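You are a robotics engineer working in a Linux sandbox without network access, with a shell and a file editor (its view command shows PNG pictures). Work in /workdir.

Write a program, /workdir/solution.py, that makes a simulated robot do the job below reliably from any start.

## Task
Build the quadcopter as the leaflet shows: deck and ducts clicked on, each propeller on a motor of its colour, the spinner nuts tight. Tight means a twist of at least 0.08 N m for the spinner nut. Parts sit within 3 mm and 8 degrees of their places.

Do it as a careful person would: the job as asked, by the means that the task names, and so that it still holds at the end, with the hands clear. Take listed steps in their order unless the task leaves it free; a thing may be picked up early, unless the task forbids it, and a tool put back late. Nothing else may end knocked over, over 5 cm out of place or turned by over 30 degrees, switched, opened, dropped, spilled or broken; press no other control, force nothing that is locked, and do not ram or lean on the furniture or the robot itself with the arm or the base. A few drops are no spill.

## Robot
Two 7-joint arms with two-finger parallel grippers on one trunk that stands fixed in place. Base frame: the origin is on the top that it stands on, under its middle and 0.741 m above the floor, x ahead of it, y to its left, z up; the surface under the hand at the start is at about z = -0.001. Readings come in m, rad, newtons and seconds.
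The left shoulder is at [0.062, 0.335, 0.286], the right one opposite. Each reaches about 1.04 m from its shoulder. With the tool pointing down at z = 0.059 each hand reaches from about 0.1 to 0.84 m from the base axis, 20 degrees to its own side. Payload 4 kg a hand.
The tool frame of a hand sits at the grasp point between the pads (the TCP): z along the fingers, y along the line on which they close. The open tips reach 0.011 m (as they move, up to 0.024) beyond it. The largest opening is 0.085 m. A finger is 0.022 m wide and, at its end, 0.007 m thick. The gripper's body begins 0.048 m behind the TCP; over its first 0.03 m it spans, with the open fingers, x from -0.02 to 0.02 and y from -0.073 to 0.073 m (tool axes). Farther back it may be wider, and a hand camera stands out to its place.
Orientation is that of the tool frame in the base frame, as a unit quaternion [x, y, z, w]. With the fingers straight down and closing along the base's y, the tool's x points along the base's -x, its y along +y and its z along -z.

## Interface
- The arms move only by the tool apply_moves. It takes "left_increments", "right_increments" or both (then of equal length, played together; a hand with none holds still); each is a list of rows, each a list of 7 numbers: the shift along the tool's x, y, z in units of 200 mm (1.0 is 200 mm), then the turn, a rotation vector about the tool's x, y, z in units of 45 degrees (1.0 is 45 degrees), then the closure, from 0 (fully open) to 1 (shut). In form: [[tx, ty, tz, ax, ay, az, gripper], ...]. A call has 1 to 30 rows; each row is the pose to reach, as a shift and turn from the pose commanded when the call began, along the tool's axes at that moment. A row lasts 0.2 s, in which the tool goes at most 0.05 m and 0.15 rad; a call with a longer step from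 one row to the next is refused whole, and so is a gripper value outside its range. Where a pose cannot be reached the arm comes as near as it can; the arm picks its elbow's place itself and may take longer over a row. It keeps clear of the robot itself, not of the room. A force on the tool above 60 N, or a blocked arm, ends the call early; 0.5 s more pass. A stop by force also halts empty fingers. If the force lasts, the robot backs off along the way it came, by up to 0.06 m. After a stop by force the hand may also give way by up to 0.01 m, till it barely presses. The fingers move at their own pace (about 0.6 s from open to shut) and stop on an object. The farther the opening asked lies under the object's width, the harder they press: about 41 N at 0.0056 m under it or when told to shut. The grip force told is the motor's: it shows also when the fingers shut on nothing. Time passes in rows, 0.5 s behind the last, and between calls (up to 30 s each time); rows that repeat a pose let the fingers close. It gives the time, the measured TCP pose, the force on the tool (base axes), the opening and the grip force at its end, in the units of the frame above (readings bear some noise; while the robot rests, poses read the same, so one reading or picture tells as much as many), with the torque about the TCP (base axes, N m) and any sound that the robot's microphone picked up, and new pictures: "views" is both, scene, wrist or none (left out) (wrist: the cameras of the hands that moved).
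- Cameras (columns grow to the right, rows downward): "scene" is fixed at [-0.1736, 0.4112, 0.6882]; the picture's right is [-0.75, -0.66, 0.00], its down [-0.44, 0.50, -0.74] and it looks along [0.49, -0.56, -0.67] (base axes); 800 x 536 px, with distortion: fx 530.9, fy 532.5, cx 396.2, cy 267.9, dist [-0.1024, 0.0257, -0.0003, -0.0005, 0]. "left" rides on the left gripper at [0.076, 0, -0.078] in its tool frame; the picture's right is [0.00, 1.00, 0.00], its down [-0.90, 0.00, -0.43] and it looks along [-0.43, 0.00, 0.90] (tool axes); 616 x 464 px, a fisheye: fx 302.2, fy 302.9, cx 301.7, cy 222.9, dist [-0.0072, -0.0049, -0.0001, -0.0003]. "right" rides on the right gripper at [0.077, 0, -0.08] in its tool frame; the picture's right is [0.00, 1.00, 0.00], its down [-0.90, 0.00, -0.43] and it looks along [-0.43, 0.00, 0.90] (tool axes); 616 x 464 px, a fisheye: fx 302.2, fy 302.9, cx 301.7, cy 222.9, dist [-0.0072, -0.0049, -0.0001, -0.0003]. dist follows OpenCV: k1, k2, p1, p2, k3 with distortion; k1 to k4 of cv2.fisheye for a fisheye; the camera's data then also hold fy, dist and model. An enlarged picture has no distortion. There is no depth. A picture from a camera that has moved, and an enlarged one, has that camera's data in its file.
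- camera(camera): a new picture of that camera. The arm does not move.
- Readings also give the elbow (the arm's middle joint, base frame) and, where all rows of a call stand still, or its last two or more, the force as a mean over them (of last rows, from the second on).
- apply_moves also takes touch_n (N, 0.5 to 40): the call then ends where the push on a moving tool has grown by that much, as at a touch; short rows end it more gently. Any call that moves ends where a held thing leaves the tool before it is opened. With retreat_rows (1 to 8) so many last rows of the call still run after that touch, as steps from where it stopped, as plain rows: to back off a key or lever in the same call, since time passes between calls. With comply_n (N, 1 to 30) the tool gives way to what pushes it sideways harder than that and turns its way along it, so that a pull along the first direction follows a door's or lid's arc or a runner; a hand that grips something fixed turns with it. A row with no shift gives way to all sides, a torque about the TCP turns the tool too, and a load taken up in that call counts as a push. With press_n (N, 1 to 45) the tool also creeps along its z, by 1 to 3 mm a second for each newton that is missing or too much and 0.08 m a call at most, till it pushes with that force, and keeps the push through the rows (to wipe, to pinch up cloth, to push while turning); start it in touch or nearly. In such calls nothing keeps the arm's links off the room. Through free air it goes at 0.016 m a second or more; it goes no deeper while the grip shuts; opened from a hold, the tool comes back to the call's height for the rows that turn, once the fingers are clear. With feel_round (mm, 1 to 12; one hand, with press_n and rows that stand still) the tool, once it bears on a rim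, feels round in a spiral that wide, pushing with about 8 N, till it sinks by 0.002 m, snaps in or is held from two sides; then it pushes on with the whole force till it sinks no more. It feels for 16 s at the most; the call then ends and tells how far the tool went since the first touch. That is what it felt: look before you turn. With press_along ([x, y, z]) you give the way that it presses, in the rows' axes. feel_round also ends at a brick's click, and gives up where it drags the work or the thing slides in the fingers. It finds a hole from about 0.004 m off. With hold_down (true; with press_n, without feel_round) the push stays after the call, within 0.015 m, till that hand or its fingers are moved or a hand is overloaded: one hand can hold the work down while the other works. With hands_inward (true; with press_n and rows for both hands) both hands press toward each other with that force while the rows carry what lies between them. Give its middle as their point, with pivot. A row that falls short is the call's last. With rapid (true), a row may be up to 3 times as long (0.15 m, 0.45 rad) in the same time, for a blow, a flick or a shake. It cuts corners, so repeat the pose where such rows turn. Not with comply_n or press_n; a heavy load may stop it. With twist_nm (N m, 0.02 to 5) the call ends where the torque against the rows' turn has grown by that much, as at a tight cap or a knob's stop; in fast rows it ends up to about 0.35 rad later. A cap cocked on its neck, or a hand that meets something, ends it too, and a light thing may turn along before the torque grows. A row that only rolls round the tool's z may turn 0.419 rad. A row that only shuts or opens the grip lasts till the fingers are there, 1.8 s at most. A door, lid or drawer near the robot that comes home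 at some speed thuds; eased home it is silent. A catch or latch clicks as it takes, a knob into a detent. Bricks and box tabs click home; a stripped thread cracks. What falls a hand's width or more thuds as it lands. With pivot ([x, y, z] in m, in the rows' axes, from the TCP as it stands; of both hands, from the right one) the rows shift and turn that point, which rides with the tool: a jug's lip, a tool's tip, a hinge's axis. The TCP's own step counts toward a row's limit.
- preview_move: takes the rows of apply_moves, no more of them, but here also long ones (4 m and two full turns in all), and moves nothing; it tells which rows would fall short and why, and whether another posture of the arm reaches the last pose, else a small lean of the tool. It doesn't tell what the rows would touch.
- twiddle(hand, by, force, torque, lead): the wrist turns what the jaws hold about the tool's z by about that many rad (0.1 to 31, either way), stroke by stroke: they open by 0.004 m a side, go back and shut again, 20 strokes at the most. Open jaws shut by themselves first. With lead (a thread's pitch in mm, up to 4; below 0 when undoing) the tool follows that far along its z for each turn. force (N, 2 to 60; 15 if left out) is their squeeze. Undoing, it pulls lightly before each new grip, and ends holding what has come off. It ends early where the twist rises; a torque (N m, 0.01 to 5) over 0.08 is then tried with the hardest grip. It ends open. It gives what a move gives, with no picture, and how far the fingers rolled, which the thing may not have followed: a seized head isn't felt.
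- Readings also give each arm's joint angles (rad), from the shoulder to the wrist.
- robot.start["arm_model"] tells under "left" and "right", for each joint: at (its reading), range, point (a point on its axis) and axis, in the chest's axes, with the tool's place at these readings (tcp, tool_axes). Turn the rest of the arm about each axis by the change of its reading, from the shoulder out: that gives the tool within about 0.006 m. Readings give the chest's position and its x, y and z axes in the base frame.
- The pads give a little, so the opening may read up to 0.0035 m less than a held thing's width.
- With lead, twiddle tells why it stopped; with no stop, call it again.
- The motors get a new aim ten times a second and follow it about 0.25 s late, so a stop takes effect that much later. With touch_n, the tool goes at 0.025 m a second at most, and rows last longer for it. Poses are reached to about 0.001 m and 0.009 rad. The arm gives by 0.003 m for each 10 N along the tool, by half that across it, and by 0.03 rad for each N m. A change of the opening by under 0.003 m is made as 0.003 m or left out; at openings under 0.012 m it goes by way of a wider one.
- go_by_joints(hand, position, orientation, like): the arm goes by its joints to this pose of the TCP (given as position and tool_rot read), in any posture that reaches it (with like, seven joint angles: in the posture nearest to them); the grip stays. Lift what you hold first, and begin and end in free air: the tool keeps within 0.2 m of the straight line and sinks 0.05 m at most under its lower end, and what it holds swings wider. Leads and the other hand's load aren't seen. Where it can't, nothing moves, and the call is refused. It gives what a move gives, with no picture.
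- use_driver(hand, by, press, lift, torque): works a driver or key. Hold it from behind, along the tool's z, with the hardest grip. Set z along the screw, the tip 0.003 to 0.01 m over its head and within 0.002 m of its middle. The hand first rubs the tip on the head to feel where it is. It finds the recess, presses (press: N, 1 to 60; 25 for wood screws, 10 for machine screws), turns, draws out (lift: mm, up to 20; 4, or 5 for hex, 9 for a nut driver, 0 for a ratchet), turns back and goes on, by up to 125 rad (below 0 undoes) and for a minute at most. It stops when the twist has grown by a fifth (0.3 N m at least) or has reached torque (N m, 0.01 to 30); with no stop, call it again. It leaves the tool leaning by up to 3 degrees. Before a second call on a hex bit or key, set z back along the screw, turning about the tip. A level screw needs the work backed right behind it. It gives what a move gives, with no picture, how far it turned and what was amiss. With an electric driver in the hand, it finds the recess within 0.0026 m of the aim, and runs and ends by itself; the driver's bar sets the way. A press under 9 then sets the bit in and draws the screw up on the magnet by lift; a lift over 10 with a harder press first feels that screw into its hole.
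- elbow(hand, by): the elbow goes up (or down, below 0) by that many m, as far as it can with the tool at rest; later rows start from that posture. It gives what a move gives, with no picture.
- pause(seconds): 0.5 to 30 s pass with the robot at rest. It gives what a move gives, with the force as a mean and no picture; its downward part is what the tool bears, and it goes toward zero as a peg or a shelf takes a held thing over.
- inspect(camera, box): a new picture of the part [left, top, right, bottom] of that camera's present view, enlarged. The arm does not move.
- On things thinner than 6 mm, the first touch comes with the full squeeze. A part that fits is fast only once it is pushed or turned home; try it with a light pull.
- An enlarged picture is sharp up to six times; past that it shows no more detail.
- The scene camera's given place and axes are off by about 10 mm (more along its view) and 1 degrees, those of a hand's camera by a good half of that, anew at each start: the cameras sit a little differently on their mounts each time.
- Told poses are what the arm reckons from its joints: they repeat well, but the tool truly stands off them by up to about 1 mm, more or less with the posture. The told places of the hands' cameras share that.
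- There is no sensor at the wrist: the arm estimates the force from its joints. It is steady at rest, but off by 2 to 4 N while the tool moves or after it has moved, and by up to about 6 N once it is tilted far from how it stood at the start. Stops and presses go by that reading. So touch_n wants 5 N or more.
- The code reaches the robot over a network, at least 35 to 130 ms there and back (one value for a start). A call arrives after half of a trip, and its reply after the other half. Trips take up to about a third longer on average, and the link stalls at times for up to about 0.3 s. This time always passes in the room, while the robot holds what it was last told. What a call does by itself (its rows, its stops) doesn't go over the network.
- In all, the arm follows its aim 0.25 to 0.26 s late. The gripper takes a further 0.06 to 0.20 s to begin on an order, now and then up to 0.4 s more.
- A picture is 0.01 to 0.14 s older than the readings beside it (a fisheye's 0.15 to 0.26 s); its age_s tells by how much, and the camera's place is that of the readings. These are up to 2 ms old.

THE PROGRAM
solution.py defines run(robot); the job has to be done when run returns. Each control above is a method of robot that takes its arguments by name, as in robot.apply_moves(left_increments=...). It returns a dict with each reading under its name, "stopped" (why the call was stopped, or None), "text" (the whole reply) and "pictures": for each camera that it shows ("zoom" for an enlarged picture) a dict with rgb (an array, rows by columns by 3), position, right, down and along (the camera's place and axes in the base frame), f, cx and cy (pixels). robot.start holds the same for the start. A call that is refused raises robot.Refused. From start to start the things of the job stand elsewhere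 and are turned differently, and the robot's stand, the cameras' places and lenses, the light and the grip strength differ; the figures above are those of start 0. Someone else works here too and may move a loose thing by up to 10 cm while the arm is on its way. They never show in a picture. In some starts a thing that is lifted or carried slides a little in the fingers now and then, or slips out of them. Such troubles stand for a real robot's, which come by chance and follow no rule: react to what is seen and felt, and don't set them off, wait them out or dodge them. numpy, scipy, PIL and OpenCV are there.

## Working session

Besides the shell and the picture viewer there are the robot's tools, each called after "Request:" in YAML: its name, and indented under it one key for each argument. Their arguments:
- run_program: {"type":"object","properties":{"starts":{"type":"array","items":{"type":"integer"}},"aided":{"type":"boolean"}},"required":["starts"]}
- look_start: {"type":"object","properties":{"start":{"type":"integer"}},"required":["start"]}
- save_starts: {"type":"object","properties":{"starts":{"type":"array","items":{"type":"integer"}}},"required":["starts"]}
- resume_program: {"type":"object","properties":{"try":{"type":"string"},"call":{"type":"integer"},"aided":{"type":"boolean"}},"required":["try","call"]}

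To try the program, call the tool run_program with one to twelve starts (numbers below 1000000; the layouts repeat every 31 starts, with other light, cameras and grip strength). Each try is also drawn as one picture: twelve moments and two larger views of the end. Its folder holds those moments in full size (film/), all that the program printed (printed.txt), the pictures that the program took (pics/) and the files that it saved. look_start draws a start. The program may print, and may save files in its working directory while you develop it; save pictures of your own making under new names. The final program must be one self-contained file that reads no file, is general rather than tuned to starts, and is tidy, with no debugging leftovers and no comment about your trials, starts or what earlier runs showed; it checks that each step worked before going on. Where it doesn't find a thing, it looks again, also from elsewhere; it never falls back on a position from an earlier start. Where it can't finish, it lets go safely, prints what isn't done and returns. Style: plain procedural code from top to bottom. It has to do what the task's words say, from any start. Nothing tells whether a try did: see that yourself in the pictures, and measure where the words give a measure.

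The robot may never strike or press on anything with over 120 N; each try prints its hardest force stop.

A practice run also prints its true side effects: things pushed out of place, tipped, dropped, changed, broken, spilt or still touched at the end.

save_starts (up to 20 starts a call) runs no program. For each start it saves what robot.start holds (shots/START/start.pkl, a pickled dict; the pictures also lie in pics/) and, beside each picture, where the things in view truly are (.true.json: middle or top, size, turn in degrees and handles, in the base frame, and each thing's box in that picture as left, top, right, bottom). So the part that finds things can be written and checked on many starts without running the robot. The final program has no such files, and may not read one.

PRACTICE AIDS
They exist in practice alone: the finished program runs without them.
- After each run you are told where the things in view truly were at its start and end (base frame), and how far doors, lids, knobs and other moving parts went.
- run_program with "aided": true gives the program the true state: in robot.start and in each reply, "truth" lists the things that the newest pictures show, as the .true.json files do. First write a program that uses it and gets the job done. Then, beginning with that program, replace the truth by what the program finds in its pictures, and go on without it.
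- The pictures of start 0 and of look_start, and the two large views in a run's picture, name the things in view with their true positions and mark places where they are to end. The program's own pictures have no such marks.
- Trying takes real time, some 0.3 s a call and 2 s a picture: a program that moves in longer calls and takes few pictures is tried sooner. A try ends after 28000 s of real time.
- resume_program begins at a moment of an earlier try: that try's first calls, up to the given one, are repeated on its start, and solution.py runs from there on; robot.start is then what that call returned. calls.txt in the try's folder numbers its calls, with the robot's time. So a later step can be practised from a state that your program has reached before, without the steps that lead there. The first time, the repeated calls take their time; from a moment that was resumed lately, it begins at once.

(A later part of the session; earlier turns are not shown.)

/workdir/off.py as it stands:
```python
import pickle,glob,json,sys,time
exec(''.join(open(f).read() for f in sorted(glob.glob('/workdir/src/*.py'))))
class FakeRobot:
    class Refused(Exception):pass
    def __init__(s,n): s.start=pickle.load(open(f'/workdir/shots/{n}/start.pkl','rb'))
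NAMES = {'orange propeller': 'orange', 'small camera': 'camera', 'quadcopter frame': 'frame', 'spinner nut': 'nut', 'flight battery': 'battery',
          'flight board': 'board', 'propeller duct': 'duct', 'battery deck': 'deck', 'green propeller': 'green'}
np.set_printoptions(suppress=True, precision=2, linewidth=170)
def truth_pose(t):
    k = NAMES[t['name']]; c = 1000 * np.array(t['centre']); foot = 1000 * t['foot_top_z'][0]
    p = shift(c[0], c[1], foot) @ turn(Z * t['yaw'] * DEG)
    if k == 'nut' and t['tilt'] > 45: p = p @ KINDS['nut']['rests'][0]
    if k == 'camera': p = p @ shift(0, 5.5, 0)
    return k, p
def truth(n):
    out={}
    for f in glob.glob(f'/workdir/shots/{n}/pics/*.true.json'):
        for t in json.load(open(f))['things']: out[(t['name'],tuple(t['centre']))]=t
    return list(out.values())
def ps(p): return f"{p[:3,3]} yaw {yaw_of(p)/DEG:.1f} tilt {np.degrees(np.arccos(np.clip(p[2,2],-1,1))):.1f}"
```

```bash
cd /workdir && wc -l src/* && cat dry.py
```

```text
    77 src/a_head.py
   131 src/b_shapes.py
   201 src/c_parts.py
   165 src/d_vision.py
   434 src/e_arms.py
   205 src/f_measure.py
   314 src/g_survey.py
   192 src/h_plan.py
   190 src/i_work.py
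   169 src/j_main.py
  2078 total
exec(open('/workdir/off.py').read())
V='-v' in sys.argv
def setj(hand,j):
    t=forward(hand,j)[0][0]; R=world['readings']
    R[hand+'_joint angles']=list(j); R[hand+'_position']=t[:3,3]/1000; R[hand+'_tool_rot']=Rotation.from_matrix(t[:3,:3]).as_quat()
    world['arms'][hand]['aim']=t
    c,r=arm_balls(hand,j,opening_of(hand)); d=(room_distance(c[0,:-12])-r[:-12])
    st=[]; f=sys._getframe()
    while f: st.append(f.f_code.co_name); f=f.f_back
    if 'slide_leaflet' not in st:
        S['wall']=min(S['wall'],d.min())
        if d.min()<0: print('   WALL %.0f'%d.min(),r[d.argmin()],c[0,d.argmin()].round(),st[2:6])
def swing(hand,joints,pose=None):
    S['t']+=0.8+np.abs(joints-joints_of(hand)).max()/0.35; setj(hand,joints); return True
def send(hand,poses,**o):
    j=joints_of(hand); arm=world['arms'][hand]; S['t']+=0.6+0.2*len(poses)
    for pose in poses[::-3][::-1]:
        for _ in range(4):
            tool, points, axes = (v[0] for v in forward(hand, j))
            e = np.r_[(pose[:3, 3] - tool[:3, 3]) / 1000, rotvec_of(pose @ inverse(tool))]
            J = np.hstack([np.cross(axes, tool[:3, 3] - points) / 1000, axes]).T
            j=j+J.T@np.linalg.solve(J@J.T+1e-6*np.eye(6),e)
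    world['readings'][hand+'_opening']=(arm['width']-1 if arm['load'] else 85.5*(1-arm['closure']))/1000
    setj(hand,j); world['snapped']=world['snapped'] or 'press_n' in o
    return {'stopped':None}
sight=lambda *a:True
sight_load=lambda *a:True
holding=lambda hand:bool(world['arms'][hand]['load'])
def tighten(hand): S['t']+=150; return True
def check_seat(hand,thing,seat): thing['pose']=things_of('frame')[0]['pose']@seat; return 0.
survey=find_lost=lambda:None
look_round=lambda t:None
def take_stock(hand):
    S['log'].append('s:SLIDE'); R=world['room']; L=R['leaflets']==0; side=CELLS@R['axes'][:,1]
    R['leaflets']=ndimage.distance_transform_edt(~((L|ndimage.shift(L,SLIDE/CELL*R['axes'][:2,1],order=0))&(side>world['slot'])),(0.87*CELL,CELL))
def wrapf(n):
    f=globals()[n]
    def g(*a,**k):
        t=time.time(); src=ps(a[0]['pose']) if isinstance(a[0],dict) else ''; r=f(*a,**k)
        if n=='travel':
            if not r: S['log'].append('!travel'); V and print('   travel FAILED',a[0],ps(a[1]))
        elif a[1] is not None:
            S['log'].append(('' if n=='mount' else n[0]+':')+a[0]['kind'][:4]+'.'+a[1]['hand'][0]+('' if r else '!'))
            V and print(n,a[0]['kind'],a[1]['hand'],src,'->',ps(a[1]['target']),'hold',ps(a[1]['tool']),r)
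        return r
    globals()[n]=g
for n in ('mount','relocate','travel','shove'):
    if n in globals(): wrapf(n)
def load(d):
    world.clear(); world.update(pickle.load(open(f'{d}/world.pkl','rb'))); world.setdefault('taken',[]); world['slot']=None; S['dir']=d
    for t in world['things']: t.setdefault('faint',False)
    S.update(t=0,wall=1e3,log=[])
S={}
if __name__=='__main__':
  for d in [a for a in sys.argv[1:] if a[0]!='-']:
    load(d); t=time.time(); lost=[t_['kind'] for t_ in things_of(None,'lost')]
    missing=[]; idle=0
    for jobs in [list(s) for s in STEPS]:
        for _ in range(8+7*len(jobs)):
            n=len(S['log'])
            if jobs: advance(jobs)
            idle=idle+1 if len(S['log'])==n else 0
            if idle>=len(jobs) or sum('!' in l for l in S['log'][-8:])==8: break
        if jobs: pickle.dump((world,jobs),open('tmp/stuck_%s_%s.pkl'%(d.split('start')[-1],jobs[0][0]),'wb'))
        missing+=[(j,[t_['pose'][:2,3].round().tolist() for t_ in things_of(j,'loose')]) for j in {j[0] for j in jobs}]
    print(d[-8:],'LOST' if lost else '',lost or '','MISSING' if missing else 'ok',missing or '','cpu %d robot %d wall %.0f'%(time.time()-t,S['t'],S['wall']),' '.join(l for l in S['log'] if V or ':' in l and 'r:nut' not in l or '!' in l),'nut moves',sum('r:nut' in l for l in S['log']),flush=True)
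```

```bash
cd /workdir && cat src/a_head* src/e_arms*
```

```text
"""Builds the quadcopter of the leaflet with two arms.

Every part has a small solid model. A part is found by its colour, measured by fitting the model's
edges to enlarged pictures, measured again in the hand, set on the frame and checked there.
Lengths are in mm and angles in rad; a pose is a 4 x 4 matrix.
"""
import itertools

import cv2
import numpy as np
from scipy import ndimage
from scipy.optimize import least_squares
from scipy.spatial.distance import cdist
from scipy.spatial.transform import Rotation

PI = np.pi
DEG = PI / 180
X, Y, Z = np.eye(3)
HANDS = ("left", "right")


# ---------------------------------------------------------------- poses

def unit(v):
    return v / (np.linalg.norm(v, axis=-1, keepdims=True) + 1e-12)


def shift(x=0.0, y=0.0, z=0.0):
    pose = np.eye(4)
    pose[:3, 3] = x, y, z
    return pose


def turn(rotvec):
    pose = np.eye(4)
    pose[:3, :3] = cv2.Rodrigues(np.asarray(rotvec, float))[0]
    return pose


def inverse(pose):
    back = np.eye(4)
    back[:3, :3] = pose[:3, :3].T
    back[:3, 3] = -pose[:3, :3].T @ pose[:3, 3]
    return back


def apply(pose, points):
    return np.asarray(points, float) @ pose[:3, :3].T + pose[:3, 3]


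def rotvec_of(pose):
    return Rotation.from_matrix(pose[:3, :3]).as_rotvec()


def yaw_of(pose):
    return np.arctan2(pose[1, 0], pose[0, 0])


def wrap(angle, period=2 * PI):
    return (angle + period / 2) % period - period / 2


def angle_between(a, b):
    return np.arccos(np.clip(unit(a) @ unit(b), -1, 1))


def gap(a, b):
    """The distance and the angle between two poses."""
    return np.linalg.norm(a[:3, 3] - b[:3, 3]), np.linalg.norm(rotvec_of(inverse(a) @ b))


def nudged(pose, motion):
    """The pose shifted by motion[:3] and turned about its origin by motion[3:], in base axes."""
    moved = turn(motion[3:]) @ pose
    moved[:3, 3] = pose[:3, 3] + motion[:3]
    return moved


# ---------------------------------------------------------------- what is known of the robot and the room

OVERHEAD = 76
LEAFLET = 240
SLIDE = 42
CELL = 4.0
CELLS = np.moveaxis(np.mgrid[-200:1000:CELL, -1000:760:CELL, 0:1], 0, 3)[:, :, 0]
world = {}


def note(reply):
    """Keeps the readings of a reply."""
    world["readings"].update({key: value for key, value in reply.items() if key != "pictures"})
    heard = [line for line in reply["text"].splitlines() if line.startswith("heard")]
    world["snapped"] |= any("snap" in line or "click" in line for line in heard)
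    return reply


def reading(hand, name):
    return np.array(world["readings"][f"{hand}_{name}"], float)


def tool_pose(hand):
    return shift(*1000 * reading(hand, "position")) @ turn(Rotation.from_quat(reading(hand, "tool_rot")).as_rotvec())


def opening_of(hand):
    return 1000 * float(reading(hand, "opening"))


def joints_of(hand):
    return reading(hand, "joint angles")


def other_hand(hand):
    return "left" if hand == "right" else "right"


def told_pose(picture):
    axes = Rotation.from_matrix(np.array([picture["right"], picture["down"], picture["along"]]).T)
    return shift(*1000 * np.array(picture["position"])) @ turn(axes.as_rotvec())


def set_up(robot):
    world.clear()
    world.update(robot=robot, readings={}, arms={}, views=[], fixtures=[], room=None, taken=[], slot=None, table=0.0, snapped=False)
    world["things"] = [{"kind": name, "pose": None, "state": "lost", "faint": False, "failures": []}
                       for name, facts in KINDS.items() for _ in range(facts["count"])]
    note(robot.start)
    chest = shift(*1000 * np.array(robot.start["chest position"]))
    chest[:3, :3] = np.array(robot.start["chest axes"]).T
    for hand in HANDS:
        told, picture = robot.start["arm_model"][hand], robot.start["pictures"][hand]
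        world["arms"][hand] = {
            "at": np.array(told["at"]), "range": np.array(told["range"]), "tool": tool_pose(hand), "aim": tool_pose(hand), "samples": 1,
            "points": apply(chest, 1000 * np.array(told["point"])), "axes": unit(np.array(told["axis"]) @ chest[:3, :3].T),
            "lens": picture, "mount": inverse(tool_pose(hand)) @ told_pose(picture), "error": np.eye(4),
            "cast": np.zeros(2), "wood": 0, "table": 0.0, "closure": 0.0, "load": None, "width": 0.0,
            "parked": False, "calibrated": False}
        home = shift(290, 70, 340) @ pointing(0.3) if hand == "left" else shift(340, 80, 580) @ pointing(0.25, 0.35)
        world["arms"][hand]["home"] = posture(hand, shift(*shoulder_of(hand)[:2]) @ home)
    world["fixtures"].append((stand_model(), HERE, 8))


# ---------------------------------------------------------------- reach

def forward(hand, joints):
    """For rows of joint angles: the tool's poses, and a point on each joint's axis with that axis."""
    arm = world["arms"][hand]
    change = np.atleast_2d(joints) - arm["at"]
    steps = np.tile(np.eye(4), (len(change), 7, 1, 1))
    steps[..., :3, :3] = Rotation.from_rotvec((change[..., None] * arm["axes"]).reshape(-1, 3)).as_matrix().reshape(-1, 7, 3, 3)
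    steps[..., :3, 3] = arm["points"] - np.einsum("nkij,kj->nki", steps[..., :3, :3], arm["points"])
    for k in range(1, 7):
        steps[:, k] = steps[:, k - 1] @ steps[:, k]
    points = np.einsum("nkij,kj->nki", steps[..., :3, :3], arm["points"]) + steps[..., :3, 3]
    return steps[:, 6] @ arm["tool"], points, np.einsum("nkij,kj->nki", steps[..., :3, :3], arm["axes"])


def shoulder_of(hand):
    points = world["arms"][hand]["points"]
    return np.r_[points[0, :2], points[1, 2]]


def in_reach(hand, pose):
    wrist = apply(pose, -309.5 * Z) - shoulder_of(hand)
    return 262 < np.linalg.norm(wrist) < 722 and np.hypot(*wrist[:2]) > 150


def rough_postures(hand, pose):
    """The two postures with the elbow up that bring the tool near a pose, the one with the easier wrist first."""
    wrist = apply(pose, -309.5 * Z) - shoulder_of(hand)
    span, sense = np.linalg.norm(wrist), np.sign(world["arms"][hand]["axes"][0, 2])
    lean = np.arccos(wrist[2] / span) - np.arccos((421 ** 2 + span ** 2 - 314 ** 2) / (2 * 421 * span))
    arm = [sense * np.arctan2(wrist[1], wrist[0]), lean, 0, np.arccos((span ** 2 - 421 ** 2 - 314 ** 2) / (2 * 421 * 314))]
    rest = inverse(forward(hand, arm + [0, 0, 0])[0][0]) @ pose
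    rolls, pitch = -sense * np.arctan2([rest[1, 2], rest[2, 1]], [rest[0, 2], -rest[2, 0]]), np.arccos(np.clip(rest[2, 2], -1, 1))
    both = np.r_[arm, rolls[0], -pitch, rolls[1]], np.r_[arm, wrap(rolls[0] + PI), pitch, wrap(rolls[1] + PI)]
    return sorted(both, key=lambda joints: abs(joints[4]) - 0.5 * np.sign(joints[5]))


def limits_of(hand):
    return world["arms"][hand]["range"].T + np.outer([1, -1], [0.12, 0.05, 1.5, 0.04, 0.4, 0.06, 0.15])


def posture(hand, pose, like=None, swivel=0.0):
    """Joint angles that put the tool at the pose, or None: like some given ones, or else with the elbow up and swivelled."""
    if not in_reach(hand, pose):
        return None
    limits, firmness = limits_of(hand), np.array([0, 0, 1, 0, 0.08, 0, 0])
    for joints in rough_postures(hand, pose) if like is None else [like]:
        if (np.abs(np.clip(joints, *limits) - joints) > 0.3 + abs(swivel)).any():
            continue
        wish = swivel * np.eye(7)[2] if like is None else like
        for _ in range(20):
            tool, points, axes = (value[0] for value in forward(hand, joints))
            error = np.r_[(pose[:3, 3] - tool[:3, 3]) / 300, rotvec_of(pose @ inverse(tool))]
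            jacobian = np.hstack([np.cross(axes, tool[:3, 3] - points) / 300, axes]).T
            step = np.linalg.solve(jacobian.T @ jacobian + 2e-4 * np.diag(firmness + 0.1),
                                   jacobian.T @ error + 2e-4 * firmness * (wish - joints))
            joints = joints + step * min(1, 0.5 / (np.abs(step).max() + 1e-9))
            if np.abs(step).max() < 0.004:
                break
        joints = wrap(joints) if like is None else joints
        if (np.clip(joints, *limits) == joints).all() and np.linalg.norm(error) < 0.01:
            return joints
    return None


def pointing(yaw, tilt=0.0):
    """The tool pointing down with its camera toward yaw; a tilt above zero brings the camera on top."""
    return turn(Z * yaw) @ turn(X * PI) @ turn(Y * tilt)


# ---------------------------------------------------------------- keeping clear

def tip_reach(opening):
    """How far the finger tips stand beyond the TCP."""
    return np.sqrt(57.15 ** 2 - (opening / 2 - 5.4) ** 2) - 32.4


def hand_balls(opening):
    """Balls (x, y, z, radius) that fill the gripper in the tool's axes."""
    half, tip, balls = opening / 2, tip_reach(opening), []
    for side in (-1, 1):
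        balls += [(x, side * (half + y), tip - 1, 1) for x in (-10, -5, 0, 5, 10) for y in (1, 6)]
        balls += [(x, side * (half + 3.5), tip - z, 3.5) for x in (-7.5, 7.5) for z in (5, 11, 18, 26, 34)]
        balls += [(0, side * (half + 7.5), tip - z, 6) for z in (10, 20, 30)]
        balls += [(x, side * (half + 9), tip - 45, 8.5) for x in (-9, 9)]
        for x, y, z in np.linspace((7, half + 25, tip - 51), (10, min(56 + half / 4, 64), -62 - 0.54 * half), 5):
            balls += [(x, side * y, z, 8.5), (-x, side * y, z, 8.5)]
        balls += [(0, side * 45, -77, 15), (0, side * (half / 2 + 10), -58, 20), (0, side * 23, -85, 22), (57, side * 30, -155, 22)]
    balls += [(-41, 0, -93, 20), (-41, 0, -112, 20), (81, 0, -98, 22), (55, 0, -114, 12), (57, 0, -155, 22)]
    return np.array(balls + [(0, 0, -z, 41) for z in (125, 160, 200, 240, 275)], float)


def balls_on_tool(tools, opening, load=None):
    """For rows of tool poses: the centres of the balls that fill the gripper and outline its load, and their radii.

    The load is a thing and its pose in the tool's axes.
    """
    balls, tools = hand_balls(opening), np.asarray(tools)
    if load:
        rim = apply(load[1], model_of(load[0]["kind"])["edges"][::5, :3])
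        balls = np.vstack([balls, np.c_[rim, np.zeros(len(rim))]])
    return np.einsum("nij,kj->nki", tools[:, :3, :3], balls[:, :3]) + tools[:, None, :3, 3], balls[:, 3]


def balls_on_links(hand, joints):
    """For rows of joint angles: the centres of the balls that fill the arm, and their radii; the last twelve are its base."""
    _, points, axes = forward(hand, joints)
    centres, radii = [], []
    for joint, radius in ((5, 42), (3, 50), (1, 50)):
        centres += [points[:, [joint]] + side * 22 * axes[:, [joint]] for side in (-1, 1)]
        radii += [radius] * 2
        if joint > 1:
            centres += [points[:, [joint]] * (1 - t) + points[:, [joint - 2]] * t for t in np.arange(1, 7) / 7]
            radii += [radius] * 6
    centres += [np.tile([*shoulder_of(hand)[:2], z], (len(points), 1, 1)) for z in range(240, 0, -30)]
    return np.concatenate(centres, 1), np.array(radii + [49] * 8)


def arm_balls(hand, joints, opening):
    """The balls of the gripper and the arm together."""
    parts = balls_on_tool(forward(hand, joints)[0], opening), balls_on_links(hand, joints)
    return tuple(np.hstack(values) for values in zip(*parts))


def distance_to(model, pose, points):
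    local = apply(inverse(pose), points)
    nearest = np.full(len(points), 1e4)
    for at, hx, hy, corner, z0, z1, wall in model["solids"]:
        x, y, z = apply(at, local).T
        dx, dy, dz = np.abs(x) - hx, np.abs(y) - hy, np.maximum(z0 - z, z - z1)
        side = np.hypot(np.maximum(dx, 0), np.maximum(dy, 0)) + np.minimum(np.maximum(dx, dy), 0) - corner
        side = np.maximum(side, -side - wall)
        nearest = np.minimum(nearest, np.hypot(np.maximum(side, 0), np.maximum(dz, 0)) + np.minimum(np.maximum(side, dz), 0))
    return nearest


def stand_model():
    """The camera mast between the arms and the plates under them."""
    model = new_model()
    add_solid(model, HERE, 112, 112, 56, -20, 100)
    add_solid(model, shift(-30), 190, 64, 10, 60, 135)
    add_solid(model, shift(0, 0, 80) @ turn(-Y * 15 * DEG), 60, 60, 30, 0, 700)
    add_solid(model, shift(-130), 200, 200, 30, 700, 950)
    for hand in HANDS:
        add_solid(model, shift(*shoulder_of(hand)[:2]), 92, 92, 0, -20, -4)
    return finished(model)


def middle_of(thing, pose=None):
    return apply(thing["pose"] if pose is None else pose, KINDS[thing["kind"]]["height"] / 2 * Z)


def on_map(values, points):
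    return ndimage.map_coordinates(values, ((points - CELLS[0, 0])[:, :2] / CELL).T, order=1, mode="nearest")


def room_distance(points):
    """The distance to the walls, to the leaflets that lean back from the bare top, and to whatever else stands on it."""
    room, height = world["room"], points[:, 2] - world["table"]
    if room is None:
        return height - 280
    depth, side = (points @ room["axes"])[:, :2].T
    leaning = on_map(room["leaflets"], points + (10 - 0.57 * np.clip(height, 0, 270))[:, None] * room["axes"][:, 0]) - 1
    return np.min([side - room["right"] + 2, room["back"] - depth + 2, np.maximum(leaning, height - 275),
                   np.maximum(on_map(room["clutter"], points), height - 135)], axis=0)


def room_round(hand, points, sizes, ignore, berth, rival_joints, floor):
    """The room (mm) that balls of a hand or its arm have beyond the berth. Below zero is too near.

    The other arm counts as parked unless its joint angles are given. Floor is a least height over the table.
    """
    room = np.minimum(points[:, 2] - world["arms"][hand]["table"] - floor + 2, room_distance(points)) - berth
    for model, pose, margin in world["fixtures"]:
        room = np.minimum(room, distance_to(model, pose, points) - max(margin, min(berth, 8)))
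    for thing in things_of(None, "loose") + things_of(None, "seated") * all(skipped["kind"] != "frame" for skipped in ignore):
        if not any(thing is skipped for skipped in ignore):
            near = np.linalg.norm(points - middle_of(thing), axis=1) < KINDS[thing["kind"]]["radius"] + sizes + berth + 30
            if near.any():
                room[near] = np.minimum(room[near], distance_to(KINDS[thing["kind"]]["model"], thing["pose"], points[near]) - berth)
    rival = other_hand(hand)
    theirs, radii = arm_balls(rival, world["arms"][rival]["home"] if rival_joints is None else rival_joints, opening_of(rival))
    apart = cdist(points, theirs[0, radii > 8]) - radii[radii > 8]
    return np.minimum(room, apart.min(1) - 30) - sizes


def hand_room(hand, tools, opening, load=None, ignore=(), berth=1.0, rival_joints=None, floor=0.0):
    """For rows of tool poses: the room that the gripper and its load have."""
    centres, radii = balls_on_tool(tools, opening, load)
    points, sizes = centres.reshape(-1, 3), np.tile(radii + 1.5 * (radii > 8), len(centres))
    offsets = points - shoulder_of(hand)
    base = np.minimum(np.hypot(np.hypot(*offsets.T[:2]), np.maximum(offsets[:, 2], 0)) - 52, np.linalg.norm(offsets, axis=1) - 80)
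    room = room_round(hand, points, sizes, [*ignore, *(load or ())[:1]], berth, rival_joints, floor)
    return np.minimum(room, base - sizes - berth).reshape(len(centres), -1).min(1)


def arm_room(hand, joints, berth=1.0, rival_joints=None):
    """For rows of joint angles: the room that the arm's links have; they keep farther off than the hand."""
    centres, radii = balls_on_links(hand, joints)
    sizes = np.tile(radii[:-12] + 20, len(centres))
    return room_round(hand, centres[:, :-12].reshape(-1, 3), sizes, (), berth, rival_joints, 0).reshape(len(centres), -1).min(1)


def free_posture(hand, poses, berth=1.0):
    """Joint angles for the first of some nearby poses, from which the arm's links stay clear in all of them; or None."""
    for swivel in (0, 0.4, -0.4, 0.8, -0.8, 1.2, -1.2) if all(in_reach(hand, pose) for pose in poses) else ():
        first = posture(hand, poses[0], swivel=swivel)
        if first is not None and arm_room(hand, first, berth)[0] >= 0:
            others = [posture(hand, pose, first) for pose in poses[1:]]
            if all(joints is not None and arm_room(hand, joints, berth)[0] >= 0 for joints in others):
                return first
    return None


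def clear_posture(hand, poses, opening, load=None, ignore=(), berth=1.0):
    """Like free_posture, but the hand has to be clear too."""
    if all(in_reach(hand, pose) for pose in poses) and hand_room(hand, poses, opening, load, ignore, berth).min() >= 0:
        return free_posture(hand, poses, berth)
    return None


def can_glide(hand, pose, ignore=()):
    """Whether hand and arm stay clear if they go on from where they are to a nearby pose."""
    joints = posture(hand, pose, joints_of(hand))
    return (joints is not None and arm_room(hand, joints)[0] > -10
            and hand_room(hand, [pose], opening_of(hand), ignore=ignore)[0] > -2)


def between(a, b):
    return np.linspace(a, b, int(np.abs((b - a) * [1, 1, 0.6, 1, 0.6, 0.6, 0.25]).max() / 0.03) + 3)


def detours(hand, ends):
    """Postures to head for from either end of a way, by turns: first above and behind the ends, then ever farther off."""
    tools, dice = forward(hand, ends)[0], np.random.default_rng(len(world["views"]))
    for (up, back), k in itertools.product(((60, 0), (160, 0), (30, 60), (60, 150)), range(2)):
        yield posture(hand, shift(0, 0, up) @ tools[k] @ shift(0, 0, -back), ends[k])
    for spread in np.linspace(0.3, 1.2, 70):
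        for k in range(2):
            aside = spread * np.r_[dice.normal(0, 100, 2), dice.uniform(20, 300), dice.normal(0, 0.4, 3)]
            yield posture(hand, nudged(tools[k], aside), ends[k])
        for k in range(2):
            yield ends[k] + spread * dice.normal(0, 0.6, 7)
        for k in range(2):
            mixture = np.clip(dice.uniform(-0.5, 1.3, 7), 0, 1)
            yield ends[k] + mixture * ((ends[1 - k] if dice.uniform() < 0.5 else world["arms"][hand]["home"]) - ends[k])


def find_route(hand, goal):
    """Postures from the present one to the goal with a free straight way from each to the next, or None.

    The way stays high and gives everything a wide berth, except near an end that is itself low or tight.
    """
    ends, rival, opening, load = [joints_of(hand), goal], joints_of(other_hand(hand)), opening_of(hand), world["arms"][hand]["load"]

    def room(path):
        tools = forward(hand, path)[0]
        centres, radii = balls_on_tool(tools, opening, load)
        height = (centres[..., 2] - radii).min(1) - world["table"] - OVERHEAD
        return np.c_[hand_room(hand, tools, opening, load, (), 10, rival), arm_room(hand, path, 10, rival), height], tools[:, :3, 3]

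    def farthest(a, b):
        path = between(a, b)
        spare, places = room(path)
        least = tight - [1.5, 3, 10] + np.maximum(cdist(places, end_places)[..., None] - [150, 150, 0], 0) * [0.06, 0.06, 0.7]
        blocked = np.flatnonzero((spare < np.minimum(least.min(1), 0)).any(1))
        return b if not len(blocked) else path[blocked[0] - 2] if blocked[0] > 2 else None

    def grow(tree, toward):
        way = min(tree, key=lambda way: np.linalg.norm((way[-1] - toward) * [1, 1.5, 0.6, 1, 0.6, 0.6, 0.25]))
        reached = farthest(way[-1], toward)
        if reached is not None:
            tree.append([*way, reached])
        return reached

    tight, end_places = room(ends)
    if farthest(*ends) is goal:
        return ends
    trees = [[[end]] for end in ends]
    for k, joints in enumerate(detours(hand, ends)):
        node = None if joints is None else grow(trees[k % 2], np.clip(joints, *limits_of(hand)))
        if node is not None and grow(trees[1 - k % 2], node) is node:
            ahead, route = trees[0][-1][1:] + trees[1][-1][-2::-1], ends[:1]
            while ahead:
                skip = next((n for n in range(len(ahead) - 1, 0, -1) if farthest(route[-1], ahead[n]) is ahead[n]), 0)
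                route, ahead = [*route, ahead[skip]], ahead[skip + 1:]
            return route
    return None


# ---------------------------------------------------------------- moving

def track_aim(hand, aim=None):
    """Keeps up with the commanded pose, from which rows count; aim is where the last call should have left it.

    The joints move in steps, so the readings scatter round that pose and are averaged.
    """
    arm, told = world["arms"][hand], tool_pose(hand)
    if aim is None or gap(aim, told)[0] > 1.6 or gap(aim, told)[1] > 0.012:
        arm.update(aim=told, samples=0)
    else:
        arm["samples"] = min(arm["samples"] + 1, 3 if gap(aim, arm["aim"])[0] > 100 else 6)
        arm["aim"] = nudged(aim, np.r_[told[:3, 3] - aim[:3, 3], rotvec_of(told @ inverse(aim))] / arm["samples"])


def send(hand, poses, **options):
    """Takes the tool through the poses; the reply tells if it was stopped."""
    arm = world["arms"][hand]
    for first in range(0, len(poses), 30):
        part = poses[first:first + 30]
        steps = [inverse(arm["aim"]) @ pose for pose in part]
        rows = [np.r_[step[:3, 3] / 200, rotvec_of(step) / (PI / 4), arm["closure"]].tolist() for step in steps]
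        reply = note(world["robot"].apply_moves(**{f"{hand}_increments": rows}, **options))
        track_aim(hand, None if reply["stopped"] or "press_n" in options else part[-1])
        if reply["stopped"] or gap(tool_pose(hand), part[-1])[0] > 8 or gap(tool_pose(hand), part[-1])[1] > 0.03:
            break
    return reply


def glide(hand, pose, step=15.0, **options):
    """Goes to the pose in a straight line, by so many mm a row."""
    start = world["arms"][hand]["aim"]
    distance, angle = gap(start, pose)
    count = int(max(distance / step, angle / 0.1)) + 1
    motion = np.r_[pose[:3, 3] - start[:3, 3], rotvec_of(pose @ inverse(start))]
    return send(hand, [nudged(start, motion * (k + 1) / count) for k in range(count)] + [pose], **options)


def arrive(hand, pose, step=8.0):
    return not glide(hand, pose, step)["stopped"] and gap(tool_pose(hand), pose)[0] < 2


def set_opening(hand, opening):
    arm = world["arms"][hand]
    arm["closure"] = float(np.clip(1 - opening / 85.5, 0, 1))
    return send(hand, [arm["aim"]])


def swing(hand, joints, pose=None):
    """Goes to a posture by the joints, in stages so short that the tool stays near a straight line."""
    start = joints_of(hand)
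    tools = forward(hand, np.linspace(start, joints, 9))[0]
    places, pose = tools[:, :3, 3], tools[-1] if pose is None else pose
    if np.linalg.norm(places - np.linspace(places[0], places[-1], 9), axis=1).max() > 140 or places[:, 2].min() < places[::8, 2].min() - 30:
        return swing(hand, (start + joints) / 2) and swing(hand, joints, pose)
    try:
        reply = note(world["robot"].go_by_joints(hand=hand, position=(pose[:3, 3] / 1000).tolist(), like=joints.tolist(),
                                                 orientation=Rotation.from_matrix(pose[:3, :3]).as_quat().tolist()))
    except world["robot"].Refused:
        return False
    track_aim(hand, None if reply["stopped"] else pose)
    return not reply["stopped"]


def travel(hand, pose, *onward):
    """Takes the tool to a pose in free air, ready to glide onward, along a way that keeps clear of everything known."""
    world["arms"][hand]["parked"] = False
    ready = free_posture(hand, [*onward, pose])
    goal = None if ready is None else posture(hand, pose, ready)
    route = None if goal is None else find_route(hand, goal)
    return route is not None and all(swing(hand, joints) for joints in route[1:-1]) and swing(hand, goal, pose)


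def park(hand):
    """Puts an arm where it is out of the other one's way."""
    arm = world["arms"][hand]
    if not arm["parked"]:
        arm["parked"] = travel(hand, forward(hand, arm["home"])[0][0])
    return arm["parked"]
```

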